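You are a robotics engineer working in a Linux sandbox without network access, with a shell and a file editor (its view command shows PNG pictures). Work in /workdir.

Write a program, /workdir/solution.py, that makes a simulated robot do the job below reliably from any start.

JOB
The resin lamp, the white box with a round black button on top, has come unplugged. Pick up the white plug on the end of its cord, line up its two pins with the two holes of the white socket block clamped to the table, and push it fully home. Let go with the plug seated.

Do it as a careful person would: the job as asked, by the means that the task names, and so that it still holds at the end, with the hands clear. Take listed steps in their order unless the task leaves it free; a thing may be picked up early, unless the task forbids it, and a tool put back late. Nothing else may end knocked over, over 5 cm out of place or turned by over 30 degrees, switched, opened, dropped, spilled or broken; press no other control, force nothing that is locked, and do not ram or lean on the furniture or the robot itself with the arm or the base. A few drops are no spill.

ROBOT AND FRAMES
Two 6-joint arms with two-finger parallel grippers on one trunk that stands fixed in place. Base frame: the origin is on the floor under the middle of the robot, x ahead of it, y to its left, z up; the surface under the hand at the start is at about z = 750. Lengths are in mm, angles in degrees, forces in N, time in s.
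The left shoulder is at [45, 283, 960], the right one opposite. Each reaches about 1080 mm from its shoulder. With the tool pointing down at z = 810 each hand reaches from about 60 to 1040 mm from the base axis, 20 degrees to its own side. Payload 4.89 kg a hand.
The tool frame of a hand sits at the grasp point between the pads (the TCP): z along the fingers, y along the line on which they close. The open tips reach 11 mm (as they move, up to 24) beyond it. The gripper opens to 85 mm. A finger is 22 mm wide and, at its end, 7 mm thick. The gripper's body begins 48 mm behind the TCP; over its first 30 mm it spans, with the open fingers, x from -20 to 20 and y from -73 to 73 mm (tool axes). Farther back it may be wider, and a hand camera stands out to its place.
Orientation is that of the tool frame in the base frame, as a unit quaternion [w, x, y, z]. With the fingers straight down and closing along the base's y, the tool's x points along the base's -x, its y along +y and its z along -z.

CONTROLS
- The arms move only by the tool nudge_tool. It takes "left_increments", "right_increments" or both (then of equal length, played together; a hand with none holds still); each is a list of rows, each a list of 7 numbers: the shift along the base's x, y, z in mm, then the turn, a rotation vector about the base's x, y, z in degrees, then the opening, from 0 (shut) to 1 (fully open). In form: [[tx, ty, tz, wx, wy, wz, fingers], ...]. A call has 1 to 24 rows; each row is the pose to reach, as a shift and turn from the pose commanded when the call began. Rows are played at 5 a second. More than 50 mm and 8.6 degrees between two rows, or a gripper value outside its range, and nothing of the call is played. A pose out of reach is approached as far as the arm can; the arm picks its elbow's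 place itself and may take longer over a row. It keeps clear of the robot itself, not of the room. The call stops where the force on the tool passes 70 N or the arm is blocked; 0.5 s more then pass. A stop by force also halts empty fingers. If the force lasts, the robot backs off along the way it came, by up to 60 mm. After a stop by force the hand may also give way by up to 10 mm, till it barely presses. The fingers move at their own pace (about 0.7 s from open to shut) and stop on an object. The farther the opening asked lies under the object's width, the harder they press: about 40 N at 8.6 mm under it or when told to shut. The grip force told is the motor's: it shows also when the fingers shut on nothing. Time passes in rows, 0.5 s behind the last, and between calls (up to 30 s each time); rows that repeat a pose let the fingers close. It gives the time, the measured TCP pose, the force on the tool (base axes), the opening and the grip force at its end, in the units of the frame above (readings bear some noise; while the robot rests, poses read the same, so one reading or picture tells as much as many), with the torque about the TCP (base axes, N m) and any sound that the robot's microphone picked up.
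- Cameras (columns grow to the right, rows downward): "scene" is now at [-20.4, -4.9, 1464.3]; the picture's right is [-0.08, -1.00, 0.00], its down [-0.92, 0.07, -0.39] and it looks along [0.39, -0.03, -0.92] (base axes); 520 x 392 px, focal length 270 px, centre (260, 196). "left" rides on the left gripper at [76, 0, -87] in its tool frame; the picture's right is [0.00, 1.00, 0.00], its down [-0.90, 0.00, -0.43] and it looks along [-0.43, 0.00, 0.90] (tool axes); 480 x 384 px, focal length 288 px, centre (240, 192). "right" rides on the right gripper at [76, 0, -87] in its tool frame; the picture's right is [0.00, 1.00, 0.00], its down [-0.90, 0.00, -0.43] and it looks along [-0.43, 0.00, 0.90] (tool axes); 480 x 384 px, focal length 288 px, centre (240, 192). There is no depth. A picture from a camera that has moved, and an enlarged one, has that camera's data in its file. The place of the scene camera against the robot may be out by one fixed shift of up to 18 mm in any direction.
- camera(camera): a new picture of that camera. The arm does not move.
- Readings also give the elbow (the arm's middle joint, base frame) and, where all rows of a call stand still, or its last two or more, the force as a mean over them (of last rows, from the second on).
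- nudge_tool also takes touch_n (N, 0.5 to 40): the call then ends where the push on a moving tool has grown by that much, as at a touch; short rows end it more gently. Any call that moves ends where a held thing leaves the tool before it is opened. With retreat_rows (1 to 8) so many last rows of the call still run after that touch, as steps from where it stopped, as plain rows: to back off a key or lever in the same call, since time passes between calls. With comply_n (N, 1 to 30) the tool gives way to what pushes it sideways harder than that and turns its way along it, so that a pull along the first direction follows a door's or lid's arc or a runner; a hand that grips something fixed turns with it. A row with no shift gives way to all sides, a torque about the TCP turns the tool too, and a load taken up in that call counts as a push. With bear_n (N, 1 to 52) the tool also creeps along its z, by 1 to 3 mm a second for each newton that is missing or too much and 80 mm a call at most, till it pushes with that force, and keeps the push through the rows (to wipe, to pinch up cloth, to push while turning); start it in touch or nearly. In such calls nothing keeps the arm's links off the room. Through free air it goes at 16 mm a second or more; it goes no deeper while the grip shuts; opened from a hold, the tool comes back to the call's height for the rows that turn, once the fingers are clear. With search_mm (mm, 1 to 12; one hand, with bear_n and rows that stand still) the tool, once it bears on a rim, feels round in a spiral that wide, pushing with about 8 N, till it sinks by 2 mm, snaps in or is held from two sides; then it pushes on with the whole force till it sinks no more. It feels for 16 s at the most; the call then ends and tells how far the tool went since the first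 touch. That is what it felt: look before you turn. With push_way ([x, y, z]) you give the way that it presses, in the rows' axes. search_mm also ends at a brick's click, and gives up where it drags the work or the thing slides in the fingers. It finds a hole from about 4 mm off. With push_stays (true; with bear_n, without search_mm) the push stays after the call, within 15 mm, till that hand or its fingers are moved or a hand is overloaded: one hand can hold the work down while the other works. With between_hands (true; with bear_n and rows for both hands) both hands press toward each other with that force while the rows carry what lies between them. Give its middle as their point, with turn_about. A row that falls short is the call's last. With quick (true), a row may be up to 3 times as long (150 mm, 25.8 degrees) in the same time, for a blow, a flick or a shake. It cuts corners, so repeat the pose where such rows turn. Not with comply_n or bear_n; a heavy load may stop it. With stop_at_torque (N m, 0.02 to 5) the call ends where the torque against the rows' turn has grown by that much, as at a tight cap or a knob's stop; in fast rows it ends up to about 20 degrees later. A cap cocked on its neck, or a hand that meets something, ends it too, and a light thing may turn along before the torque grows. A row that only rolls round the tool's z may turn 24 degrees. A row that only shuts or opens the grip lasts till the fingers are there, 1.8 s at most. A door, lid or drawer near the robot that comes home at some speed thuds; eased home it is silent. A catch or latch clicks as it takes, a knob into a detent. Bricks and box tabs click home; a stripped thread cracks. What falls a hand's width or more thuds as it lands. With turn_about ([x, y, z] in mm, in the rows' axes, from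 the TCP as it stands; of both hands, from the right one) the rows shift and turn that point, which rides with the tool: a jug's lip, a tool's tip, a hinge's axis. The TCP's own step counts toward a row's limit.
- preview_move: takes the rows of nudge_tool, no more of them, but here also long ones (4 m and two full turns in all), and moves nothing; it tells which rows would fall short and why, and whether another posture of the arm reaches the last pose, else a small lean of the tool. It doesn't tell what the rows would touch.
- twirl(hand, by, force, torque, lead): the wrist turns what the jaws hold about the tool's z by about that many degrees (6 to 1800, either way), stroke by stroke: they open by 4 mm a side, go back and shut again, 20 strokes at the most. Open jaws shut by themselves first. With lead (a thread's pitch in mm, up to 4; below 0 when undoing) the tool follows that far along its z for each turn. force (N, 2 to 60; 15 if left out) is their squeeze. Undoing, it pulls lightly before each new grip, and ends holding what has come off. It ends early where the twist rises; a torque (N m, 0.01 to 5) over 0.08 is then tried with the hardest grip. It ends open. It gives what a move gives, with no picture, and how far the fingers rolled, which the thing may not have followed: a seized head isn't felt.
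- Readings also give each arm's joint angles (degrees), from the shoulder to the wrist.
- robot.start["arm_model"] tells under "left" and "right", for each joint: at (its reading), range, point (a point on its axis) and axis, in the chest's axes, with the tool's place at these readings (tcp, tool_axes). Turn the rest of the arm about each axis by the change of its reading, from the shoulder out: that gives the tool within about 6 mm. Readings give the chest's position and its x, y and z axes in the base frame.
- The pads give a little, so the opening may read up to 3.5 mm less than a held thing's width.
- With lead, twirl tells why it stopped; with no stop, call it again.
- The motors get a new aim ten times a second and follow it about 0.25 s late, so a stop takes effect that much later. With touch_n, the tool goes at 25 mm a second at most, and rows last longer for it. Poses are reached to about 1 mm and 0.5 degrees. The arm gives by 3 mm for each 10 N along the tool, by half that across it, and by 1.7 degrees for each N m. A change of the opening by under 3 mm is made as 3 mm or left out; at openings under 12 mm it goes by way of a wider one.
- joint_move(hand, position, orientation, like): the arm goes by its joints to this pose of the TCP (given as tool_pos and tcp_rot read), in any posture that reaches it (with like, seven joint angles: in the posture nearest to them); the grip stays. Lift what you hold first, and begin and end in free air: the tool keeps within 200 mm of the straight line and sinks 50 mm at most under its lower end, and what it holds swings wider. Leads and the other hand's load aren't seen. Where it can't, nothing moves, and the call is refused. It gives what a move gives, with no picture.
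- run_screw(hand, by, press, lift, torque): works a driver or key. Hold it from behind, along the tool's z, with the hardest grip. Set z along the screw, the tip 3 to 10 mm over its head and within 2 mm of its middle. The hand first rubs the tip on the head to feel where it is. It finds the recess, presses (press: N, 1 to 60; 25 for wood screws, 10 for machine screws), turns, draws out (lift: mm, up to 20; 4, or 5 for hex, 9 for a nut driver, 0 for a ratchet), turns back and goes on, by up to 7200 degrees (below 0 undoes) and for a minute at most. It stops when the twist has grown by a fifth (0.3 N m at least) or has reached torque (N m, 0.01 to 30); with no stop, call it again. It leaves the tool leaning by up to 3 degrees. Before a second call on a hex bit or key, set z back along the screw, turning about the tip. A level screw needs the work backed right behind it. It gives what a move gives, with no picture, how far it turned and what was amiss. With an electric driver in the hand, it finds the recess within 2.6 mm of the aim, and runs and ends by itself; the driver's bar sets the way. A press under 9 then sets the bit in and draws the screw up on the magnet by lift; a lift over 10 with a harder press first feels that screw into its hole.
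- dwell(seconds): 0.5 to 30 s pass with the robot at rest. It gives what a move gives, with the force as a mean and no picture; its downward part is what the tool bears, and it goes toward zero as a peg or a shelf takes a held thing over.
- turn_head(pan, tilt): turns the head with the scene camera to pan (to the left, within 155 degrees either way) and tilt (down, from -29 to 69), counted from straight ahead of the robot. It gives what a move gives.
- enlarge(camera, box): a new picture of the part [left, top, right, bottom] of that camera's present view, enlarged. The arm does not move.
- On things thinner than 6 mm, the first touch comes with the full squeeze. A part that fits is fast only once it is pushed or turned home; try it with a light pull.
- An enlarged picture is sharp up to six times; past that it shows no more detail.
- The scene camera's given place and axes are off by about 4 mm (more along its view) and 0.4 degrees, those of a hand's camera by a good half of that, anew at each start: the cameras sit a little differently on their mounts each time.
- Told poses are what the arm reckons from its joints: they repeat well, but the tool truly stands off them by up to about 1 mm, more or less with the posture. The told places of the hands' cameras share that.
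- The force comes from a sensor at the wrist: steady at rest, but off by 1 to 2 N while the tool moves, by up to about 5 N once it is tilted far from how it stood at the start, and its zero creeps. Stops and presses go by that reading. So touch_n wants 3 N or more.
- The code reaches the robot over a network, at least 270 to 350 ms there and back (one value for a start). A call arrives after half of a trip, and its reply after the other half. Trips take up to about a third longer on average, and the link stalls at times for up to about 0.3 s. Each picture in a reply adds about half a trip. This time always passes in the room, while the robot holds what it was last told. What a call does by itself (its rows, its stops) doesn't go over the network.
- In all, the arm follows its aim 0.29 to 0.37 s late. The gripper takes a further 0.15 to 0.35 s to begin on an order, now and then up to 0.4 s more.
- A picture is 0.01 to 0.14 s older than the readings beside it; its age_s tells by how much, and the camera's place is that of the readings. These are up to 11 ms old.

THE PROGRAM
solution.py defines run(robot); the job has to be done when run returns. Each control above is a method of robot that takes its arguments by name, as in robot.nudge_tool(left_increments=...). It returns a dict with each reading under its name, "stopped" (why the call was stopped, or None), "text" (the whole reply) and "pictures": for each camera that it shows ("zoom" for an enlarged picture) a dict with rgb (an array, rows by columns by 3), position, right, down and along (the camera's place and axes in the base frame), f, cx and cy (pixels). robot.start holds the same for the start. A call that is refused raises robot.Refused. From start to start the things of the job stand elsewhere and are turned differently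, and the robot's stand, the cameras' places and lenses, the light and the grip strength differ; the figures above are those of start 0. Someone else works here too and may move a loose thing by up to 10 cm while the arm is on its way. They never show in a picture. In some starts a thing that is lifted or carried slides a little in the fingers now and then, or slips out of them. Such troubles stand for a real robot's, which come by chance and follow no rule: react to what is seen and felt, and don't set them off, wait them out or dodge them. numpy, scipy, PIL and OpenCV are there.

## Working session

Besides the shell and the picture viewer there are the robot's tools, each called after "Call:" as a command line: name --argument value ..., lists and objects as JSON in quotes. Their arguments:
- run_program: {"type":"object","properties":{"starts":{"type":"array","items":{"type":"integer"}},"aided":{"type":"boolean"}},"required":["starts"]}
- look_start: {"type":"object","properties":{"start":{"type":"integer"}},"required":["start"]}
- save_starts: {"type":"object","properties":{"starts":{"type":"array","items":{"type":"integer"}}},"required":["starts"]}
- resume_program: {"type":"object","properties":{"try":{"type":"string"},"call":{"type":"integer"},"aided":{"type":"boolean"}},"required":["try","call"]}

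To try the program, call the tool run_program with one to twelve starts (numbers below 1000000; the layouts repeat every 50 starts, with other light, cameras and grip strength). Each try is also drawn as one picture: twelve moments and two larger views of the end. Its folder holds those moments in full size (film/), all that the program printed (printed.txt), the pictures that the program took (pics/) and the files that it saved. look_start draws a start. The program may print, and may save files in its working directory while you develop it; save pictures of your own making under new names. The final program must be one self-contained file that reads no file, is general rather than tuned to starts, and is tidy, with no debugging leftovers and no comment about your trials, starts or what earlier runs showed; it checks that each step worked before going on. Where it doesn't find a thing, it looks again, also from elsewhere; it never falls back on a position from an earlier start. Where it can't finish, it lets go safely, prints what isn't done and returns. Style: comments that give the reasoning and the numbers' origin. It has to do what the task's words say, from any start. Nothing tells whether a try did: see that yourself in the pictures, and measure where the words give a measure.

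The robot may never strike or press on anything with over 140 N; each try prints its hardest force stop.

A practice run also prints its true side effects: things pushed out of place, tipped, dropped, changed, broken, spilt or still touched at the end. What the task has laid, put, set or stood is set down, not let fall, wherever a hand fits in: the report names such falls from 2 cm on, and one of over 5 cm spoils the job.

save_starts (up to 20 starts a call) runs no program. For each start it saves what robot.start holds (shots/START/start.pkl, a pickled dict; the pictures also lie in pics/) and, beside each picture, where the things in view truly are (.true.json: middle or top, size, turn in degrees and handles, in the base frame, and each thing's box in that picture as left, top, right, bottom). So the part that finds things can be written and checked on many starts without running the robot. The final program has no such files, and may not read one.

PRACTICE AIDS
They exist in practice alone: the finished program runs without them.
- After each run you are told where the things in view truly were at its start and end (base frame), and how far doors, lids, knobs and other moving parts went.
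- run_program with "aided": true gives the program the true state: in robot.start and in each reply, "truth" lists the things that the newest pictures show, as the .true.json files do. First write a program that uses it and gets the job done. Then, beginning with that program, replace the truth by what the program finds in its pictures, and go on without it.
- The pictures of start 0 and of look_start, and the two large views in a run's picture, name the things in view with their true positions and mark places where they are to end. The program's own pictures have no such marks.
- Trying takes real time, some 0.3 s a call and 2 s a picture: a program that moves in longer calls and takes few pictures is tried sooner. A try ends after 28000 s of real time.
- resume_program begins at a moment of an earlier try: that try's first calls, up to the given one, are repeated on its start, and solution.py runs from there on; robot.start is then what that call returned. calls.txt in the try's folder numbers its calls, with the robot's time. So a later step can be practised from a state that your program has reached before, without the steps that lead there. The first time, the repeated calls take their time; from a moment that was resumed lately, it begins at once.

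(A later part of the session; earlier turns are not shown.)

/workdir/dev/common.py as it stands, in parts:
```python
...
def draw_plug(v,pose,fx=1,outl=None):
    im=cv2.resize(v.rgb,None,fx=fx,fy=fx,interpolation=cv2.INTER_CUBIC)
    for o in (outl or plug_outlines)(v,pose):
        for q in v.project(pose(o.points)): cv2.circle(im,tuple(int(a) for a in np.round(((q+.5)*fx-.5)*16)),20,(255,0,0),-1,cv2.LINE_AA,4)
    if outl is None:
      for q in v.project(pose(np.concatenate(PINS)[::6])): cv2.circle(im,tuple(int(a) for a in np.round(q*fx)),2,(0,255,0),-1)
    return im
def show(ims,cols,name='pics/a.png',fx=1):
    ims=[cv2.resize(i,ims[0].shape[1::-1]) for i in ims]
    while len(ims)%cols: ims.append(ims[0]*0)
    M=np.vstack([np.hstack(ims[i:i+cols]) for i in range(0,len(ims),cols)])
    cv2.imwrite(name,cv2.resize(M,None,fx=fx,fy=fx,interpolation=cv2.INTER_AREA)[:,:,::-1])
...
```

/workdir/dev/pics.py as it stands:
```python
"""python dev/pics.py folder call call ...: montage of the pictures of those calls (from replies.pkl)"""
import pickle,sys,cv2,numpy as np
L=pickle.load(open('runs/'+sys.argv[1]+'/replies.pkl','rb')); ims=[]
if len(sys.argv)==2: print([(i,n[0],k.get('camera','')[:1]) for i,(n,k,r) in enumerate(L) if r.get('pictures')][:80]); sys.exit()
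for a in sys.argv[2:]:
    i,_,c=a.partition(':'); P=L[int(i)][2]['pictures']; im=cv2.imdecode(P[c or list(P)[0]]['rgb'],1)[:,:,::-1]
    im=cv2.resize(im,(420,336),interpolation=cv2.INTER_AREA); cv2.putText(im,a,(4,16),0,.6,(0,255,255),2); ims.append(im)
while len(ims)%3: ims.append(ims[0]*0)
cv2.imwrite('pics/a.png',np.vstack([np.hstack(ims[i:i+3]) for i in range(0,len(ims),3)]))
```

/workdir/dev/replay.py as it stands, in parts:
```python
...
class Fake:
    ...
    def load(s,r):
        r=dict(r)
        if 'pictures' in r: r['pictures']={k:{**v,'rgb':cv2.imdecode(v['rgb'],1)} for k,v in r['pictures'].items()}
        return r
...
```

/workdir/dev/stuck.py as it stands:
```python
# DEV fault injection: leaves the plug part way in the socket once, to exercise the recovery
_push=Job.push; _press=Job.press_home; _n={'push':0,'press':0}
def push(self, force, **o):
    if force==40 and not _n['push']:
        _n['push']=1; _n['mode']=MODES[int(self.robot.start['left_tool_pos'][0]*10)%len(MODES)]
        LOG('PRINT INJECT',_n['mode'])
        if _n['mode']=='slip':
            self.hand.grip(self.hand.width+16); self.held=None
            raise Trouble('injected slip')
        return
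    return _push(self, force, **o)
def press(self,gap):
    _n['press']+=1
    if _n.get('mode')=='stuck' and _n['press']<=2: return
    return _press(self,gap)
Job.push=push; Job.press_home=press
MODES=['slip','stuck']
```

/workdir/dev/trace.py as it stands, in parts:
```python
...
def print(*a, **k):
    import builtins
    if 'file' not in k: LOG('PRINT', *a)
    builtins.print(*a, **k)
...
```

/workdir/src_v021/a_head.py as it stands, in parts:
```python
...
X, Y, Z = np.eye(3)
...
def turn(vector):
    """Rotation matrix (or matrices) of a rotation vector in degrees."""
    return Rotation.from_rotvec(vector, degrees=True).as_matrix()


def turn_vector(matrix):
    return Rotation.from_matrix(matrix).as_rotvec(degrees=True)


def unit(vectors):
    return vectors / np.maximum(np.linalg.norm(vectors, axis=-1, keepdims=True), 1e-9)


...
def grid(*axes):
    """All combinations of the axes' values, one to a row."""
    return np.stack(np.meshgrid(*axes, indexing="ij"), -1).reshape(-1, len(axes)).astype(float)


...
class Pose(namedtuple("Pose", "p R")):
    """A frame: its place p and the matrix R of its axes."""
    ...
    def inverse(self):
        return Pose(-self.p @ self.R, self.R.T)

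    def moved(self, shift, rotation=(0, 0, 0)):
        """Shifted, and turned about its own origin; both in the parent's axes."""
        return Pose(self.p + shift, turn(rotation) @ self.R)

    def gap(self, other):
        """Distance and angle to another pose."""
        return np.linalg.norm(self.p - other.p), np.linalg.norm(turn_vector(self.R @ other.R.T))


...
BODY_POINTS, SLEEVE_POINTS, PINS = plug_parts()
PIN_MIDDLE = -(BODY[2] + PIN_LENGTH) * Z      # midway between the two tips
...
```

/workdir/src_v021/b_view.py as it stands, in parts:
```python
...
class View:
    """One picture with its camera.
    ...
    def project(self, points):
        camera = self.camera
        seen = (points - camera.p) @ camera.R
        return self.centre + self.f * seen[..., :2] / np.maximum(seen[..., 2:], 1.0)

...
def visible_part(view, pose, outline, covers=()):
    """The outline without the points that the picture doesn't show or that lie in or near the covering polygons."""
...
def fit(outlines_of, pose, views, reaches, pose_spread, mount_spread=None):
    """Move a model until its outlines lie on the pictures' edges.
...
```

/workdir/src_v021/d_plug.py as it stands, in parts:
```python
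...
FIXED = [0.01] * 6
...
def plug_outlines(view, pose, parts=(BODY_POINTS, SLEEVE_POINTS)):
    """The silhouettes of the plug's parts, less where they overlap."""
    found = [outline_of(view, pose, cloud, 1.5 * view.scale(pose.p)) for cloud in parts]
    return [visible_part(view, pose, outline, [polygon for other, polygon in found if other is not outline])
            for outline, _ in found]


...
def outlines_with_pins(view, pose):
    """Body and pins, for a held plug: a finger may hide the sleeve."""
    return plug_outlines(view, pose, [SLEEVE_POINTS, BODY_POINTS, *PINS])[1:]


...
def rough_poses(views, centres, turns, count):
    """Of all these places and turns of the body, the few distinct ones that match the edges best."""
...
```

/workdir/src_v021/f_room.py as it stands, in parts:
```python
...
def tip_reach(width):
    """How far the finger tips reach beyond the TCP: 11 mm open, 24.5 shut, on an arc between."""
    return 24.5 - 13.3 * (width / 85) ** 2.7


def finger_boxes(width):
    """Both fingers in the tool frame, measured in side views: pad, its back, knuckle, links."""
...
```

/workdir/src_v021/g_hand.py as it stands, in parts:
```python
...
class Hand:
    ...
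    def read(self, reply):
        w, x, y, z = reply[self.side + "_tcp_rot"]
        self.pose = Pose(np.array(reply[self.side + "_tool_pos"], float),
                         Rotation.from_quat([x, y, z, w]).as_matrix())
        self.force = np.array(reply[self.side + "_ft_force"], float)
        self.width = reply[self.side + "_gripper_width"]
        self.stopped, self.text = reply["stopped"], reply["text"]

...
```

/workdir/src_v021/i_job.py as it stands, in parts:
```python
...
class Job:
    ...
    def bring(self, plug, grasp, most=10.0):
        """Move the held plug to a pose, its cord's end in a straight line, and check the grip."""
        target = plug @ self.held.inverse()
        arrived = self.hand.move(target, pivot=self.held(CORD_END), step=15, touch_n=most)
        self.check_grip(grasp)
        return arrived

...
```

View /workdir/pics/a.png

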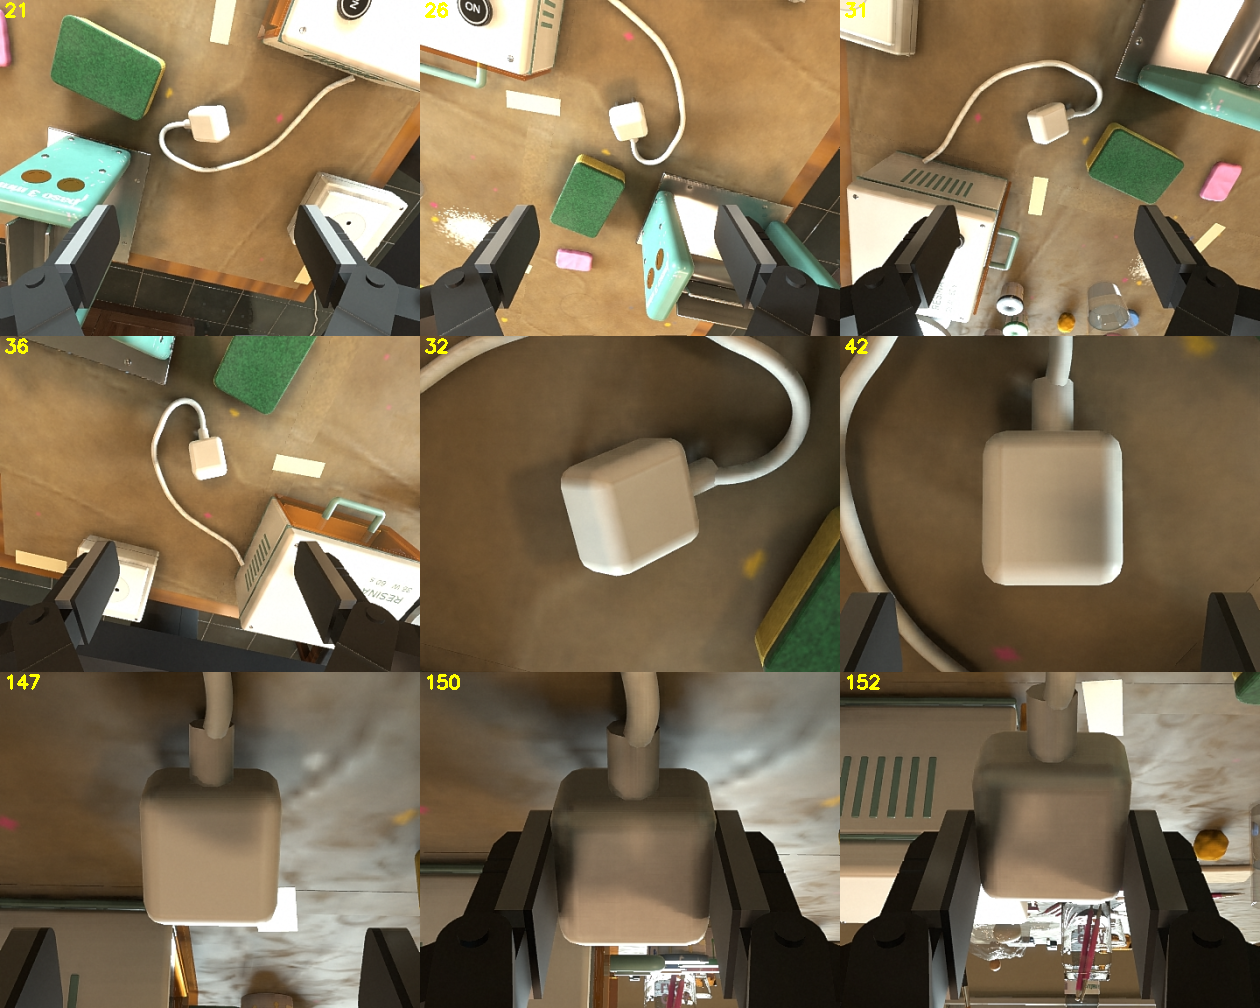

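```bash
cd /workdir && sed -n '/ 324.9/,$p' runs/022_start19/trace.txt | grep -v "fit socket\|fell short" | cut -c1-175 | head -24; python dev/pics.py 022_start19 189 190 195 200 205 211; cat dev/replay.py dev/t_grip.py
```

```text
 324.9   #177 l 21 {'touch_n': 5} [339.1, 69.5, 864.2] F [-0.8, 1.2, -2.5] T [-0.14, 0.12, 0.26] w 36.0 39.4 stopped in row 4 (left hand): the arm was blocked; the commanded p
 326.7   #178 l 1 {} [339.1, 69.4, 864.3] F [-1.9, 0.3, -1.0] T [-0.11, 0.08, 0.22] w 52.1 0.0  ['the left wrist leant on something, up to 12 N', 'hardest press of base, trunk
 328.6   #179 l 4 {} [383.9, 69.2, 870.9] F [-3.4, -0.4, -0.7] T [-0.12, 0.05, 0.09] w 52.1 0.1  ['hardest press of base, trunk or arm so far: 78 N']
 330.4   #180 l 4 {} [383.4, 69.0, 955.3] F [-1.8, -0.1, -0.8] T [-0.13, 0.05, 0.15] w 52.1 0.1  ['hardest press of base, trunk or arm so far: 78 N']
 331.8   #181 r 2 {} [404.6, -602.8, 1079.9] F [-0.1, 0.5, -0.3] T [-0.08, -0.02, 0.01] w 85.2 0.1  ['hardest press of base, trunk or arm so far: 78 N']
 334.6   #182 l 9 {} [439.5, 83.0, 1090.4] F [0.1, 0.0, -0.9] T [-0.05, 0.06, 0.03] w 84.7 0.1  ['hardest press of base, trunk or arm so far: 78 N']
 334.6 look [308.  84. 896.] 0.47
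 334.6 look [601. 224. 788.] 0.35
 334.6 look [207. -31. 792.] 0.65
 334.6 look [402.  65. 771.] 1.0
 345.4   #188 l 19 {} [401.3, 65.6, 954.6] F [0.6, -0.3, -0.5] T [0.03, 0.07, 0.0] w 84.7 0.1  ['hardest press of base, trunk or arm so far: 78 N']
 349.0   #191 l 7 {} [402.1, 65.7, 954.8] F [0.8, -0.2, -0.2] T [0.03, 0.12, 0.01] w 84.7 0.1  ['hardest press of base, trunk or arm so far: 78 N']
 352.1   #193 l 8 {} [401.6, 65.2, 955.0] F [0.7, 0.9, -0.1] T [-0.12, 0.1, 0.01] w 84.7 0.1  ['hardest press of base, trunk or arm so far: 78 N']
 355.9   #196 l 8 {} [401.9, 65.2, 955.0] F [1.0, 1.0, -0.8] T [-0.16, 0.12, 0.0] w 84.7 0.0  ['hardest press of base, trunk or arm so far: 78 N']
 358.9   #198 l 7 {} [401.7, 65.7, 955.0] F [0.4, 0.5, -0.5] T [-0.07, 0.04, -0.01] w 84.7 0.1  ['hardest press of base, trunk or arm so far: 78 N']
 362.6   #201 l 8 {} [400.7, 65.3, 954.7] F [0.8, 0.1, 0.0] T [0.0, 0.13, 0.0] w 84.7 0.0  ['hardest press of base, trunk or arm so far: 78 N']
 365.7   #203 l 8 {} [401.9, 65.7, 955.0] F [0.8, 0.3, -0.4] T [-0.05, 0.1, -0.01] w 84.7 0.1  ['hardest press of base, trunk or arm so far: 78 N']
 365.7 find_plug [401.6  65.5 770.7] [401.9  65.9 769.8] hd154.8 z[ 49.  -21.7] 0.96
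 365.7 plan caught True 42 bulge 15 w 40.0 48.0 cost 29.0 110.0 tips [16.1  0.  -5. ] pick [ 15.6  36.  -24.2] place [-30.   -0.  -89.9] cord 0 True
 375.4   #208 l 22 {} [434.4, 52.1, 955.0] F [-0.6, 0.4, -1.1] T [-0.08, -0.01, 0.07] w 48.0 0.0  ['hardest press of base, trunk or arm so far: 78 N']
 377.4   #209 l 5 {} [440.3, 49.3, 955.3] F [-1.8, -0.6, -1.6] T [0.03, -0.07, -0.04] w 48.0 0.1  ['hardest press of base, trunk or arm so far: 78 N']
 383.0   #210 l 9 {'touch_n': 6} [440.5, 49.2, 847.3] F [-0.7, -0.2, -0.4] T [-0.03, -0.05, 0.01] w 48.0 0.0  ['hardest press of base, trunk or arm so far: 78 N']
 383.0   fit plug_outlines 0.99 [ 0.2 -0.2  0.5] 
 387.3   #212 l 7 {'touch_n': 6} [406.3, 64.0, 801.3] F [-0.6, 0.5, -1.6] T [-0.08, 0.06, 0.09] w 48.0 0.0  ['hardest press of base, trunk or arm so far: 78 N']
"""Replays a recorded try through the current source until the calls differ; keeps the objects in G."""
exec(open('dev/common.py').read())
class End(BaseException): pass
class Fake:
    class Refused(Exception): pass
    def __init__(s,folder,stop=10**6):
        s.L=pickle.load(open(folder+'/replies.pkl','rb')); s.i=0; s.stop=stop; s.start=s.load(s.L[0][2])
    def load(s,r):
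        r=dict(r)
        if 'pictures' in r: r['pictures']={k:{**v,'rgb':cv2.imdecode(v['rgb'],1)} for k,v in r['pictures'].items()}
        return r
    def __getattr__(s,name):
        def call(**kw):
            s.i+=1
            if s.i>=len(s.L) or s.i>s.stop or s.L[s.i][0]!=name: raise End()
            return s.load(s.L[s.i][2])
        return call
def surveyed(folder):
    """(job, plug, wide views) after the first survey"""
    j=Job(Fake(folder)); j.park_observer(); j.find_socket(); plug,views=j.find_plug(); return j,plug,views
def room_picture(room,S,pose):
    H=np.zeros((151,151)); c=((room.tops-room.corner)[:,:2]/2).round().astype(int); H[c[:,0],c[:,1]]=room.tops[:,2]
    h=cv2.applyColorMap(np.clip((H-750)/150*255,0,255).astype(np.uint8),cv2.COLORMAP_JET)[:,:,::-1].copy(); h[H==0]=0
    h=cv2.resize(h,None,fx=3,fy=3,interpolation=cv2.INTER_NEAREST)
    for P in (pose(PLUG_POINTS),S(box_points(*SOCKET_BOXES[1],8)),S(box_points((30,-335,0),(170,-165,0.1),200))):
        c=((P-room.corner)[:,:2]/2*3).round().astype(np.int32)[:,::-1].copy(); cv2.polylines(h,[cv2.convexHull(c)],True,(255,255,255))
    return h
"""python dev/t_grip.py folder n n ..: draws the n-th check_grip results of a replay"""
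exec(open('dev/replay.py').read())
want=[int(a) for a in sys.argv[2:]]; ims=[]; n=[0]; last=[None]
_fit=fit
def fit(o,p,views,*a):
    if o is outlines_with_pins: last[0]=views
    return _fit(o,p,views,*a)
_cg=Job.check_grip
def cg(j,g):
    r=_cg(j,g); P=j.hand.pose@j.held; d=g.tool@j.held
    print(n[0],round(r,2),d.p,turn_vector(d.R),'tips',j.socket.inverse()(P(PIN_MIDDLE)),[round(_fit(outlines_with_pins,P,[v],(0.8,),[.01]*6)[1],2) for v in last[0]],last[0][0].mount-j.hand.view.mount)
    if n[0] in want:
        for v in last[0]: ims.append(draw_plug(v,P,1,outlines_with_pins))
    n[0]+=1; return r
Job.check_grip=cg
try: Job(Fake('runs/'+sys.argv[1])).do()
except End: pass
if ims: show(ims,2)
```

View /workdir/pics/a.png

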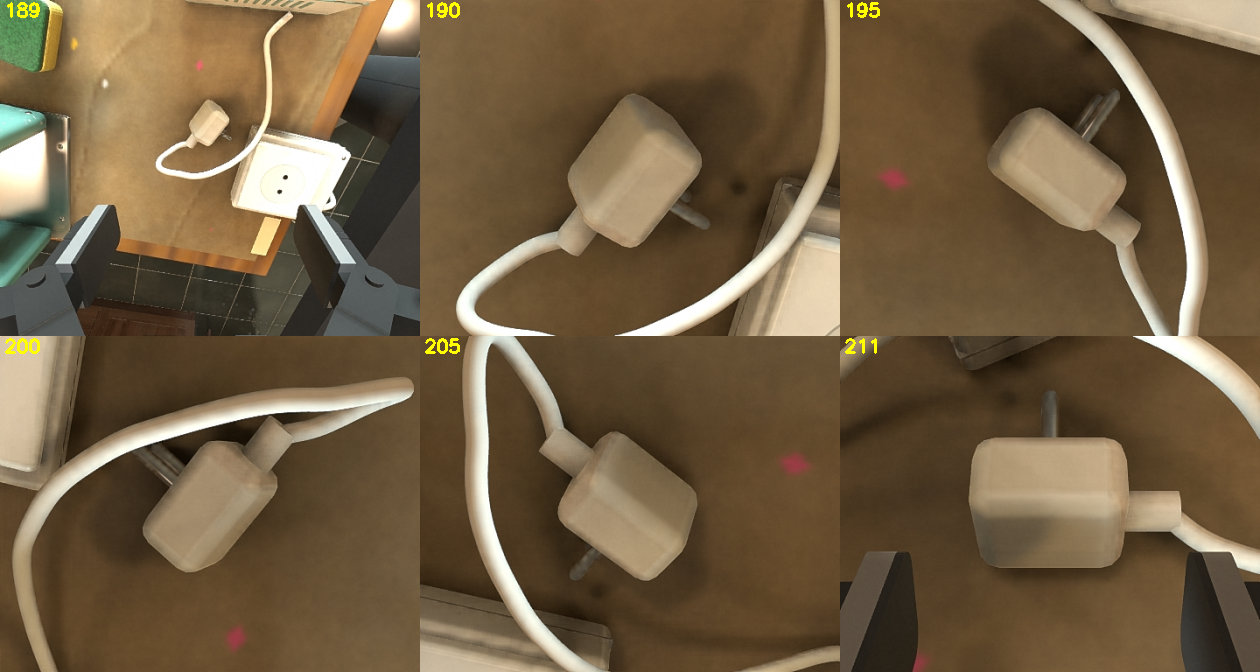

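```bash
cd /workdir && sed -n '/ 387.3/,$p' runs/022_start19/trace.txt | grep -v "fit socket\|fell short\| look \|{} \[" | sed "s/\['hardest.*//" | cut -c1-175 | head -34; sed -n '/ 311.0/,/ 326.7/p' runs/022_start19/trace.txt | grep -o "hardest press[^']*\|leant[^']*" | tr '\n' ';'
```

```text
 387.3   #212 l 7 {'touch_n': 6} [406.3, 64.0, 801.3] F [-0.6, 0.5, -1.6] T [-0.08, 0.06, 0.09] w 48.0 0.0  
 389.6 grip 0.95 slid [-0.2 -0.6 -0.4] [ 0.6 -0.7 -0.7] tips [ 70.  -32.3 -33. ] tilt [ 49.3 -21.6] hd 154.6 
 395.1   #215 l 7 {'touch_n': 14} [365.3, 92.1, 855.4] F [-0.6, -1.7, -1.9] T [0.02, -0.12, 0.03] w 40.1 39.0  
 395.1 grip 0.89 slid [-0.5 -0.9 -0.8] [ 0.5 -0.6 -0.6] tips [ 39.9 -18.6  12.4] tilt [ 37.6 -20.6] hd 117.9 
 399.4   #217 l 12 {'touch_n': 14} [330.2, 137.8, 844.8] F [1.4, -2.2, -0.7] T [-0.02, 0.06, 0.03] w 40.1 39.4  
 399.4 grip 0.95 slid [ 0.8 -0.5 -1.5] [ 0.6 -0.9 -0.3] tips [25.7  1.2  5. ] tilt [-0.1 -0.5] hd 90.3 
 407.3   #220 r 4 {'touch_n': 6} [307.0, -81.7, 924.1] F [0.8, 1.2, -1.0] T [-0.05, 0.1, 0.12] w 85.2 0.1  
 407.3 grip 0.95 slid [ 0.6 -0.4 -1.5] [ 0.7 -1.2 -0.3] tips [25.5  1.2  5. ] tilt [ 0.  -0.9] hd 90.3 side
 410.7   #223 l 3 {'touch_n': 14} [305.2, 137.5, 843.2] F [2.2, -1.7, -0.4] T [0.02, 0.1, 0.0] w 40.1 39.4  
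 410.7 grip 0.93 slid [ 0.6 -0.6 -1.4] [ 0.5 -1.1 -0.1] tips [0.6 0.2 3.8] tilt [ 0. -0.] hd 90.3 side
 414.7   #226 l 10 {'touch_n': 7} [304.9, 137.8, 832.5] F [0.9, -0.9, -0.8] T [-0.01, 0.03, -0.01] w 40.1 39.2 stopped in row 10 (left hand): the force on the tool changed by 
 414.7 grip 0.82 slid [ 0.5 -0.4 -1.3] [ 0.7 -0.9 -0.1] tips [ 0.  -0.  -6.5] tilt [0.  0.6] hd 90.1 side
 414.7 PRINT INJECT slip
 417.8 PRINT Starting over: injected slip.
 462.0 find_plug [335.5  93.3 821.4] [335.3  93.8 820. ] hd145.1 z[38.3 12.7] 0.92
 462.0 plan caught False 318 bulge -195 w 36.0 58.0 cost 2.0 0.0 tips [ 0.  -1.  -5.9] pick [  -4.5   38.2 -118.1] place [-0.  10.   0.1] cord -180 True
 475.9   #259 l 6 {'touch_n': 6} [382.7, 99.9, 881.3] F [-1.3, -0.1, 0.1] T [-0.05, -0.17, 0.08] w 58.1 0.1  
 475.9   fit plug_outlines 0.96 [0.9 0.1 0. ] 
 480.0   #261 l 7 {'touch_n': 6} [347.1, 95.1, 832.9] F [-0.7, 0.3, -0.6] T [-0.11, -0.03, 0.08] w 58.1 0.0  
 482.5 grip 0.98 slid [-0.9  1.   0.2] [-0.   0.8  0.1] tips [ 11.3 -24.5   5.2] tilt [37.9 12.8] hd 145.5 
 485.8   #264 l 4 {'touch_n': 7} [346.9, 95.4, 872.2] F [-0.9, -0.8, -2.7] T [-0.05, 0.01, 0.01] w 36.0 40.1  
 485.8 grip 0.92 slid [-1.2  1.1  0.3] [0.  1.  0.2] tips [ 11.  -24.4  43.9] tilt [37.7 13. ] hd 145.8 
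 491.5   #266 l 21 {'touch_n': 7} [312.8, 79.5, 879.3] F [0.3, 0.1, -1.5] T [0.0, 0.13, -0.03] w 36.0 39.6  
 491.5 grip 0.97 slid [-0.5  1.7 -1.3] [-2.1 -0.3 -0.3] tips [  4.5 -31.2  37.4] tilt [2.6 1.3] hd -90.3 
 495.1   #268 l 4 {'touch_n': 7} [306.5, 109.4, 852.8] F [0.1, -0.1, -0.8] T [0.05, 0.09, -0.05] w 36.0 39.7  
 495.1 grip 0.96 slid [-0.6  1.7 -1.1] [-2.8 -0.3 -0.5] tips [ 0.1 -0.1 11.1] tilt [0.5 0. ] hd -89.8 
 503.1   #271 r 4 {'touch_n': 6} [307.5, -81.4, 924.5] F [0.9, 1.2, -1.4] T [0.01, 0.12, 0.11] w 85.2 0.0  
 503.1 grip 0.93 slid [-0.3  1.5 -1.7] [-2.5  1.  -0.4] tips [ 0.1  0.4 10.5] tilt [ 0.2 -1.3] hd -89.7 side
 505.8   #274 l 2 {'touch_n': 14} [305.9, 110.1, 846.2] F [0.4, 0.0, -0.3] T [0.0, 0.11, -0.03] w 36.0 39.9  
 505.8 grip 0.95 slid [-0.5  1.7 -1.5] [-2.1  0.8 -0.4] tips [ 0.1 -0.1  4. ] tilt [-0.4  0.3] hd -89.9 side
 509.9   #277 l 10 {'touch_n': 7} [306.2, 110.8, 833.7] F [0.9, -0.1, -5.9] T [-0.09, -0.05, -0.02] w 36.0 39.6 stopped in row 10 (left hand): the force on the tool changed by
 509.9 grip 0.83 slid [ 0.   1.3 -1.1] [-3.1 -1.1 -0.5] tips [-0.4 -0.9 -8. ] tilt [0.5 2.2] hd -90.2 side
 514.0   #280 l 8 {'bear_n': 40, 'push_way': [0, 0, -1]} [306.5, 110.0, 822.3] F [-9.3, 6.2, 38.9] T [0.29, 0.21, -0.09] w 36.0 39.9  ['heard: snap', 'hardest press of base, t
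 518.8 seen_gap -0.33
leant on something, up to 79 N;hardest press of base, trunk or arm so far: 78 N;leant on something, up to 20 N;hardest press of base, trunk or arm so far: 78 N;leant on something, up to 26 N;hardest press of base, trunk or arm so far: 78 N;leant on something, up to 75 N;hardest press of base, trunk or arm so far: 78 N;leant on something, up to 70 N;hardest press of base, trunk or arm so far: 78 N;leant on something, up to 77 N;hardest press of base, trunk or arm so far: 78 N;leant on something, up to 51 N;hardest press of base, trunk or arm so far: 78 N;leant on something, up to 64 N;hardest press of base, trunk or arm so far: 78 N;leant on something, up to 44 N;hardest press of base, trunk or arm so far: 78 N;leant on something, up to 12 N;hardest press of base, trunk or arm so far: 78 N;
```

```bash
cd /workdir
cat > dev/grips.py <<'EOF'
"""Collects in-hand pictures with the pose that was fitted then -> surv/grips.pkl"""
exec(open('dev/common.py').read())
import re
num=lambda s: np.array([float(x) for x in re.findall(r'-?\d+\.?\d*',s)])
out=[]
for d in sorted(glob.glob('runs/01[568]_start*')+glob.glob('runs/02[02]_start*')):
    L=pickle.load(open(d+'/replies.pkl','rb')); n=0; prev=None
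    for line in open(d+'/trace.txt'):
        if ' socket True' in line:
            m=re.search(r'True (\[.*?\]) hd(\S+).*mount (\[.*?\])',line); S=Pose(num(m[1]),turn(float(m[2])*Z)); mount=num(m[3])
        if ' plan ' in line: w=float(re.search(r' w (\S+)',line)[1]); prev=None
        m=re.search(r'#(\d+) ',line)
        if m: n=int(m[1])
        m=re.search(r'grip (\S+) slid (\[.*?\]) (\[.*?\]) tips (\[.*?\]) tilt (\[.*?\]) hd (\S+)',line)
        if m:
            k=next(i for i in range(n,len(L)) if L[i][0]=='enlarge' and L[i][1]['camera']=='left')
            r=L[n][2]; q=r['left_tcp_rot']; H=Pose(np.array(r['left_tool_pos']),Rotation.from_quat([*q[1:],q[0]]).as_matrix())
            t=num(m[5])/57.3; z=np.append(t,np.sqrt(max(1-t@t,0))); h=np.radians(float(m[6])); x=np.array([np.cos(h),np.sin(h),0]); x[2]=-x@z/z[2]; x=unit(x)
            R=np.stack([x,np.cross(z,x),z],1); P=Pose(S(num(m[4]))-R@PIN_MIDDLE,R)
            held=H.inverse()@P
            out.append(dict(run=d[5:],call=k,pic=L[k][2]['pictures']['zoom'],mount=mount,hand=tuple(H),width=r['left_gripper_width'],w=w,plug=tuple(P),support=float(m[1]),side='side' in line,prev=prev and tuple(prev)))
            if prev is not None:
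                g=held.gap(prev)
                if g[0]>3 or g[1]>6: print(d[5:],k,w,m[1],'jump',(held.p-prev.p).round(1),turn_vector(held.R@prev.R.T).round(),'F',r['left_ft_force'])
            prev=held
pickle.dump(out,open('surv/grips.pkl','wb')); print(len(out),sum(o['w']==36 for o in out))
EOF
python dev/grips.py
```

```text
015_start12 47 36.0 0.94 jump [0.9 0.2 3.4] [-1. 16.  0.] F [-0.7, -0.1, -3.1]
015_start12 51 36.0 0.93 jump [ 1.2 -0.1  4.9] [ 0. 21.  0.] F [-1.1, -0.5, -6.8]
016_start67 54 40.0 0.93 jump [-0.3 -0.1  0.7] [-0. 12.  1.] F [0.0, 0.6, -0.4]
016_start67 56 40.0 0.85 jump [ 0.5 -0.1  1.9] [ 0.  8. -1.] F [0.3, 0.3, 1.1]
016_start70 45 36.0 0.89 jump [ 6.5 -0.   1.1] [0. 5. 0.] F [1.6, 0.1, -2.7]
016_start72 46 36.0 0.92 jump [-0.5  1.   2.1] [-7. -1.  0.] F [0.3, -1.3, -4.3]
016_start72 48 36.0 0.96 jump [ 0.1 -1.1  0.5] [ 4. -5. -0.] F [-1.2, -3.1, -4.9]
016_start78 55 40.0 0.96 jump [0.2 1.5 2.7] [-1.  1.  1.] F [0.1, 0.4, -0.5]
018_start50 102 36.0 0.91 jump [4.9 0.3 3.1] [0. 3. 0.] F [0.2, -0.5, -0.9]
018_start58 92 36.0 0.93 jump [-6.9 -0.3  5. ] [  3. -30.  -3.] F [-0.3, 0.4, -2.3]
018_start60 50 40.0 0.95 jump [-3.7 -0.3  3.9] [-0.  0. -2.] F [-1.0, 0.3, 0.0]
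020_start59 61 40.0 0.93 jump [-0.9  1.   2.8] [-0.  8. -1.] F [0.5, -0.3, -0.4]
022_start10 47 40.0 0.95 jump [-2.3  0.4  3. ] [-0. -4. -0.] F [-0.9, -0.3, -2.9]
022_start19 152 36.0 0.74 jump [-17.6  -0.2 -42.3] [  1. -16.   2.] F [0.7, 0.2, -0.8]
022_start19 155 36.0 0.59 jump [23.7  0.6 22.8] [  5. -64.  -1.] F [-1.0, 0.0, -1.7]
022_start19 157 36.0 0.69 jump [ 0.5 -0.1 -3.1] [-2. -9. -4.] F [-2.0, -0.3, -2.6]
022_start26 85 40.0 0.87 jump [-12.4   0.5   9.8] [ -8. -45.   4.] F [-0.5, 0.9, -0.2]
022_start26 91 40.0 0.76 jump [-0.2  1.  -0.5] [-1. 11. -3.] F [1.8, 0.8, -2.0]
022_start5 85 40.0 0.95 jump [1.1 0.6 4. ] [0. 4. 1.] F [-0.2, -0.1, -0.9]
022_start5 90 40.0 0.95 jump [ 0.5 -0.3 -0.6] [-1.  7. -1.] F [0.1, 0.5, -0.5]
022_start5 150 36.0 0.89 jump [-3.   0.1  4.3] [ -0. -20.   1.] F [-0.2, -0.6, -0.6]
387 236
```

```bash
cd /workdir && cat > dev/t_slide.py <<'EOF'
"""Pretends that the plug was expected elsewhere in the pads, and lists the candidate fits -> surv/slide.pkl"""
exec(open('dev/common.py').read())
from multiprocessing import Pool
cv2.setNumThreads(1)
G=pickle.load(open('surv/grips.pkl','rb'))
def load(g):
    v=View({**g['pic'],'rgb':cv2.imdecode(g['pic']['rgb'],1)},g['mount'].copy()); return v,Pose(*g['hand']),Pose(*g['plug'])
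def with_sleeve(H,w):
    def f(view,pose):
        o=plug_outlines(view,pose,[SLEEVE_POINTS,BODY_POINTS,*PINS])
        covers=[cv2.convexHull(view.project(H(grid(*zip(lo,hi)))).astype(np.float32))[:,0] for lo,hi in finger_boxes(w)[:2]+finger_boxes(w)[5:7]]
        return [visible_part(view,pose,o[0],covers),*o[1:]]
    return f
def case(i):
    g=G[i]; v,H,P=load(g); rng=np.random.default_rng(i); out=[]
    for kind in ('slide','turn'):
        a=rng.uniform(0,2*np.pi); r=rng.uniform(4,13) if kind=='slide' else rng.uniform(0,5)
        t=rng.normal(0,5) if kind=='slide' else rng.choice([-1,1])*rng.uniform(15,55)
        E=P.moved(H.R@[r*np.cos(a),0,r*np.sin(a)]); tips=H(tip_reach(g['w'])*Z-8*Z)
        T=turn(t*H.R[:,1]); E=Pose(tips+T@(E.p-tips),T@E.R)
        line=np.arange(-16,17,2); centres=E.p+grid(line,(0,),line)@H.R.T
        turns=turn(grid(np.arange(-72,73,6))*H.R[:,1])@E.R
        guesses=[E]+rough_poses([v],centres,turns,6)+rough_poses([v],centres,turns[10:15],2)
        c=[]
        for q in guesses:
            F,s=fit(outlines_with_pins,q,[v],(4,3,2,1.2,0.8),[3,3,3,6,6,6])
            f=with_sleeve(H,g['width']); s2=fit(f,F,[v],(0.8,),FIXED)[1]
            c.append((s,s2,sum(len(o.points) for o in outlines_with_pins(v,F)),sum(len(o.points) for o in f(v,F)),*F.gap(E),*F.gap(P)))
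        out.append((i,kind,g['w'],np.array(c)))
    return out
if __name__=='__main__':
    idx=[i for i,g in enumerate(G) if g['support']>.8 and not (g['run']=='022_start19' and 152<=g['call']<180) and not (g['run']=='022_start26' and 85<=g['call']<100)]
    with Pool() as p: R=sum(p.map(case,idx),[])
    pickle.dump(R,open('surv/slide.pkl','wb'))
EOF
nproc; export OMP_NUM_THREADS=1 OPENBLAS_NUM_THREADS=1; time python dev/t_slide.py
cat > dev/t_slide2.py <<'EOF'
import pickle,numpy as np
R=pickle.load(open('surv/slide.pkl','rb'))
def old(c):
    if c[0,0]>=.85: return 0
    k=1+np.argmax(c[1:5,0]); return k if c[k,0]>c[0,0]+.08 else 0
def new(col,pen,sure=.85,cnt=0,n=9,dist=0):
    def f(c):
        if c[0,col]>=sure: return 0
        return np.argmax(c[:n,col]-pen*c[:n,5]-dist*c[:n,4]+cnt*c[:n,2+col]*c[:n,col])
    return f
V={'old':old}
for col in (0,1):
  for pen in (0,.001,.002,.004): V[f'c{col} p{pen}']=new(col,pen)
for pen in (.001,.002):
  for cnt in (.002,.005): V[f'c1 p{pen} cnt{cnt}']=new(1,pen,cnt=cnt)
for name,f in V.items():
    s=''
    for kind in ('slide','turn'):
        for w in (36,40):
            E=np.array([c[f(c)][[6,7]] for i,k,ww,c in R if k==kind and ww==w])
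            s+=f' | {kind} {w}: n{len(E)} off {((E[:,0]>4)|(E[:,1]>10)).sum():3d} gross {(E[:,1]>25).sum():3d}'
    print(f'{name:20s}',s)
print('true among candidates',np.mean([((c[:,6]<4)&(c[:,7]<10)).any() for i,k,w,c in R]))
EOF
python dev/t_slide2.py
```

```text
2
old                   | slide 36: n222 off  16 gross  10 | slide 40: n136 off   4 gross   2 | turn 36: n222 off  22 gross  15 | turn 40: n136 off  12 gross   5
c0 p0                 | slide 36: n222 off  17 gross  11 | slide 40: n136 off   2 gross   0 | turn 36: n222 off  20 gross  13 | turn 40: n136 off   6 gross   2
c0 p0.001             | slide 36: n222 off  15 gross   4 | slide 40: n136 off   2 gross   0 | turn 36: n222 off  21 gross  15 | turn 40: n136 off   6 gross   2
c0 p0.002             | slide 36: n222 off  15 gross   1 | slide 40: n136 off   2 gross   0 | turn 36: n222 off  22 gross  15 | turn 40: n136 off   6 gross   2
c0 p0.004             | slide 36: n222 off  15 gross   0 | slide 40: n136 off   2 gross   0 | turn 36: n222 off  28 gross  18 | turn 40: n136 off  19 gross  15
c1 p0                 | slide 36: n222 off  18 gross  12 | slide 40: n136 off   2 gross   0 | turn 36: n222 off  20 gross  13 | turn 40: n136 off   6 gross   1
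c1 p0.001             | slide 36: n222 off  18 gross  10 | slide 40: n136 off   2 gross   0 | turn 36: n222 off  21 gross  15 | turn 40: n136 off   6 gross   2
c1 p0.002             | slide 36: n222 off  18 gross   6 | slide 40: n136 off   2 gross   0 | turn 36: n222 off  21 gross  14 | turn 40: n136 off   6 gross   2
c1 p0.004             | slide 36: n222 off  16 gross   1 | slide 40: n136 off   2 gross   0 | turn 36: n222 off  23 gross  17 | turn 40: n136 off  16 gross  13
c1 p0.001 cnt0.002    | slide 36: n222 off  18 gross  11 | slide 40: n136 off   2 gross   0 | turn 36: n222 off  21 gross  15 | turn 40: n136 off   6 gross   2
c1 p0.001 cnt0.005    | slide 36: n222 off  18 gross  11 | slide 40: n136 off   2 gross   0 | turn 36: n222 off  21 gross  14 | turn 40: n136 off   6 gross   1
c1 p0.002 cnt0.002    | slide 36: n222 off  18 gross   8 | slide 40: n136 off   2 gross   0 | turn 36: n222 off  21 gross  14 | turn 40: n136 off   6 gross   2
c1 p0.002 cnt0.005    | slide 36: n222 off  18 gross   8 | slide 40: n136 off   2 gross   0 | turn 36: n222 off  21 gross  14 | turn 40: n136 off   6 gross   2
true among candidates 0.9455307262569832
real	2m31.851s
user	4m43.587s
sys	0m10.967s
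```

```bash
cd /workdir && python - <<'EOF'
s=open('dev/t_slide2.py').read()
a=s.index("for col in (0,1)"); b=s.index("for name,f")
open('dev/t_slide2.py','w').write(s[:a]+"for pen in (.002,.003):\n  for d in (0,.003,.006): V[f'p{pen} d{d}']=new(0,pen,dist=d)\nV['p.003 sure.9']=new(0,.003,sure=.9,dist=.003)\n"+s[b:])
EOF
python dev/t_slide2.py; cat > dev/t_one.py <<'EOF'
exec(open('dev/t_slide.py').read().split("def case")[0])
ims=[]
for run,call in (('022_start19',152),('022_start26',85),('018_start58',92)):
    g=next(g for g in G if g['run']==run and g['call']==call); v,H,P=load(g); E=H@Pose(*g['prev'])
    line=np.arange(-14,15,2); centres=E.p+grid(line,(0,),line)@H.R.T
    turns=turn(grid(np.arange(-72,73,6))*H.R[:,1])@E.R
    C=[fit(outlines_with_pins,q,[v],(4,3,2,1.2,0.8),[3,3,3,6,6,6]) for q in [E]+rough_poses([v],centres,turns,4)+rough_poses([v],centres,turns[10:15],2)]
    print(run,g['side'],[(round(s,2),*np.round(F.gap(E)).astype(int).tolist()) for F,s in C])
    B=max(C,key=lambda f:f[1]-.003*f[0].gap(E)[1]-.003*f[0].gap(E)[0])[0]
    ims+=[draw_plug(v,E),draw_plug(v,B)]
show(ims[::2]+ims[1::2],3,fx=.8)
EOF
python dev/t_one.py; sed -n '/ 128.1/,/INJECT/p' runs/022_start26/trace.txt | grep "grip\|touch_n" | cut -c1-150 | head -16
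```

```text
old                   | slide 36: n222 off  16 gross  10 | slide 40: n136 off   4 gross   2 | turn 36: n222 off  22 gross  15 | turn 40: n136 off  12 gross   5
p0.002 d0             | slide 36: n222 off  15 gross   1 | slide 40: n136 off   2 gross   0 | turn 36: n222 off  22 gross  15 | turn 40: n136 off   6 gross   2
p0.002 d0.003         | slide 36: n222 off  15 gross   1 | slide 40: n136 off   2 gross   0 | turn 36: n222 off  22 gross  14 | turn 40: n136 off   6 gross   2
p0.002 d0.006         | slide 36: n222 off  15 gross   1 | slide 40: n136 off   2 gross   0 | turn 36: n222 off  22 gross  13 | turn 40: n136 off   6 gross   2
p0.003 d0             | slide 36: n222 off  15 gross   1 | slide 40: n136 off   2 gross   0 | turn 36: n222 off  23 gross  16 | turn 40: n136 off  11 gross   8
p0.003 d0.003         | slide 36: n222 off  15 gross   1 | slide 40: n136 off   2 gross   0 | turn 36: n222 off  22 gross  14 | turn 40: n136 off  12 gross   9
p0.003 d0.006         | slide 36: n222 off  15 gross   0 | slide 40: n136 off   2 gross   0 | turn 36: n222 off  22 gross  14 | turn 40: n136 off  11 gross   8
p.003 sure.9          | slide 36: n222 off  15 gross   1 | slide 40: n136 off   1 gross   0 | turn 36: n222 off  22 gross  14 | turn 40: n136 off  10 gross   9
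true among candidates 0.9455307262569832
022_start19 False [(0.51, 3, 4), (0.74, 17, 81), (0.41, 22, 72), (0.6, 15, 3), (0.5, 7, 9), (0.6, 15, 3), (0.5, 7, 9)]
022_start26 False [(0.54, 3, 7), (0.87, 16, 46), (0.8, 16, 12), (0.84, 16, 21), (0.77, 17, 69), (0.8, 16, 12), (0.79, 15, 12)]
018_start58 False [(0.41, 1, 5), (0.83, 9, 43), (0.86, 9, 39), (0.93, 9, 30), (0.94, 9, 32), (0.9, 8, 28), (0.88, 8, 29)]
 151.7   #77 l 8 {'touch_n': 6} [333.4, 153.2, 858.4] F [0.3, 0.2, -0.1] T [-0.05, 0.06, 0.01] w 62.0 0.1  
 155.8   #79 l 7 {'touch_n': 6} [336.5, 154.5, 799.9] F [-0.1, 0.3, 0.0] T [-0.06, -0.01, 0.01] w 62.0 0.1  
 158.2 grip 0.98 slid [ 0.2 -0.8 -0.9] [-0.3  2.3 -0.3] tips [ 20.1  80.9 -41.9] tilt [-0.5  1.2] hd 46.2 
 162.2   #82 l 5 {'touch_n': 14} [343.8, 143.7, 844.6] F [-0.7, -6.2, -9.9] T [0.28, 0.13, -0.15] w 40.0 43.1  
 162.2 grip 0.95 slid [ 0.3 -0.6 -0.9] [-0.1  1.4 -0.3] tips [27.2 71.3  2.7] tilt [-0.7 -0.4] hd 46.0 
 167.8   #84 l 8 {'touch_n': 14} [331.6, 78.1, 851.7] F [-0.5, 0.9, -0.2] T [-0.09, 0.04, -0.02] w 42.0 43.4  
 167.8 grip 0.87 slid [ 12.7  -0.1 -10.7] [  8.  -44.   -4.5] tips [23.  35.6  9.9] tilt [  5.4 -40.7] hd 81.6 
 175.8   #87 r 4 {'touch_n': 6} [307.6, -132.3, 923.0] F [-0.9, -0.2, 1.6] T [-0.19, -0.07, -0.01] w 85.3 0.0  
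 175.8 grip 0.74 slid [ 13.1   0.4 -12.1] [  9.3 -46.7  -4.7] tips [22.1 37.1  9.6] tilt [  6.4 -42.5] hd 80.0 side
 179.8   #90 l 9 {'touch_n': 14} [306.2, 83.9, 844.2] F [1.8, 0.8, -2.0] T [0.07, 0.32, -0.19] w 42.0 43.4  ["left hand out of reach, approached as fa
 179.8 grip 0.76 slid [ 13.4   1.2 -11.6] [ 11.1 -35.4  -2.9] tips [1.7 0.1 1.6] tilt [3.  4.4] hd 90.4 side
 182.7   #93 l 2 {'touch_n': 14} [301.6, 80.4, 848.1] F [1.5, 0.5, -2.3] T [0.09, 0.31, -0.15] w 42.0 42.4  
 182.7 grip 0.93 slid [ 13.3   0.3 -13. ] [  9.9 -34.4  -0.6] tips [ 1.  -1.   3.1] tilt [-0.5  1.4] hd 92.1 side
 185.1   #96 l 2 {'touch_n': 14} [302.0, 80.1, 849.2] F [1.7, 0.7, -2.3] T [0.09, 0.34, -0.17] w 42.0 42.2  
 185.1 grip 0.96 slid [ 13.7   0.4 -12.9] [  9.7 -36.2  -0.6] tips [0.5 1.2 3.5] tilt [-0.3 -1.9] hd 90.6 side
 187.7   #99 l 2 {'touch_n': 14} [302.1, 80.3, 849.6] F [1.8, 0.6, -2.8] T [0.09, 0.33, -0.21] w 42.0 42.5  
```

View /workdir/pics/a.png

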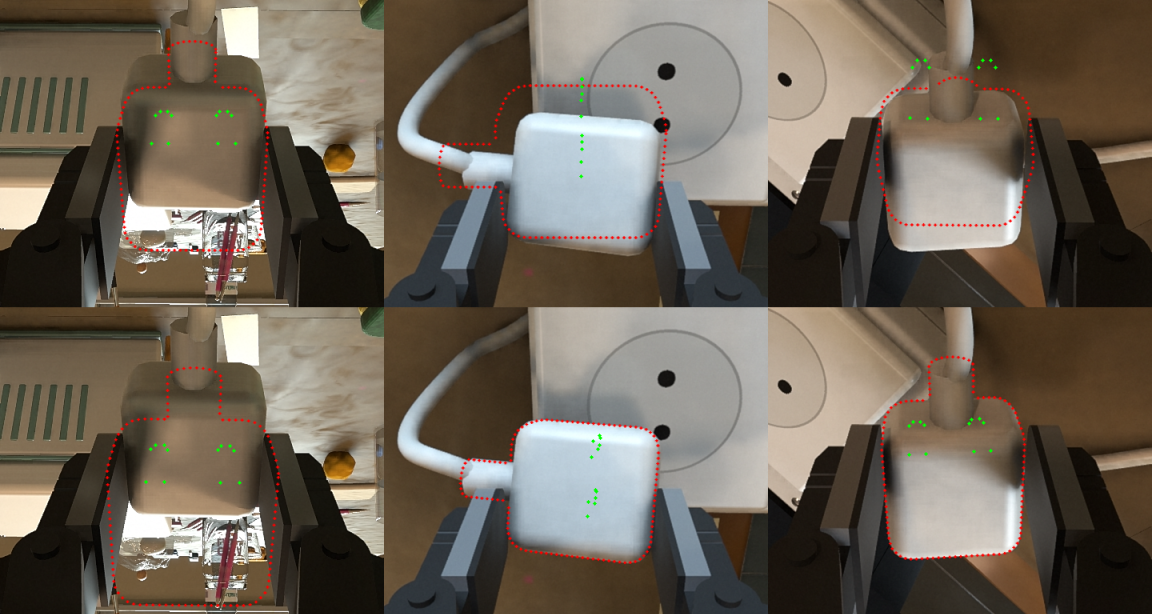

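```bash
cd /workdir && cat > dev/t_one.py <<'EOF'
exec(open('dev/t_slide.py').read().split("def case")[0])
s=np.array([g['support'] for g in G if not g['side']]); print(np.percentile(s,[1,3,5,10,25,50]), len(s))
s=np.array([g['support'] for g in G if g['side']]); print(np.percentile(s,[1,3,5,10,25,50]), len(s))
g=next(g for g in G if g['run']=='022_start19' and g['call']==152); v,H,P=load(g); E=H@Pose(*g['prev'])
C=[fit(outlines_with_pins,E.moved(H.R@d),[v],(4,3,2,1.2,0.8),[3,3,3,6,6,6]) for d in grid(np.arange(-15,16,5),(0,),np.arange(-10,21,5))]
C.sort(key=lambda f:-f[1])
for F,s in C[:8]: print(round(s,2),(F.p-E.p)@H.R,round(F.gap(E)[1]))
print('grain',v.grain,'gravity in tool',-Z@H.R)
show([draw_plug(v,C[0][0],1,outlines_with_pins),draw_plug(v,C[4][0],1,outlines_with_pins)],2,fx=.8)
EOF
python dev/t_one.py
```

```text
[0.67 0.72 0.81 0.87 0.91 0.95] 228
[0.72 0.76 0.77 0.81 0.86 0.92] 159
0.91 [5.66 0.29 8.77] 8
0.9 [5.73 0.26 8.66] 8
0.9 [5.58 0.31 8.91] 8
0.9 [5.69 0.29 8.7 ] 8
0.89 [5.79 0.28 8.54] 9
0.84 [5.77 0.36 8.52] 6
0.82 [5.76 0.31 8.12] 4
0.71 [6.03 0.45 7.34] 2
grain 0.01762695424258709 gravity in tool [0.65 0.01 0.76]
```

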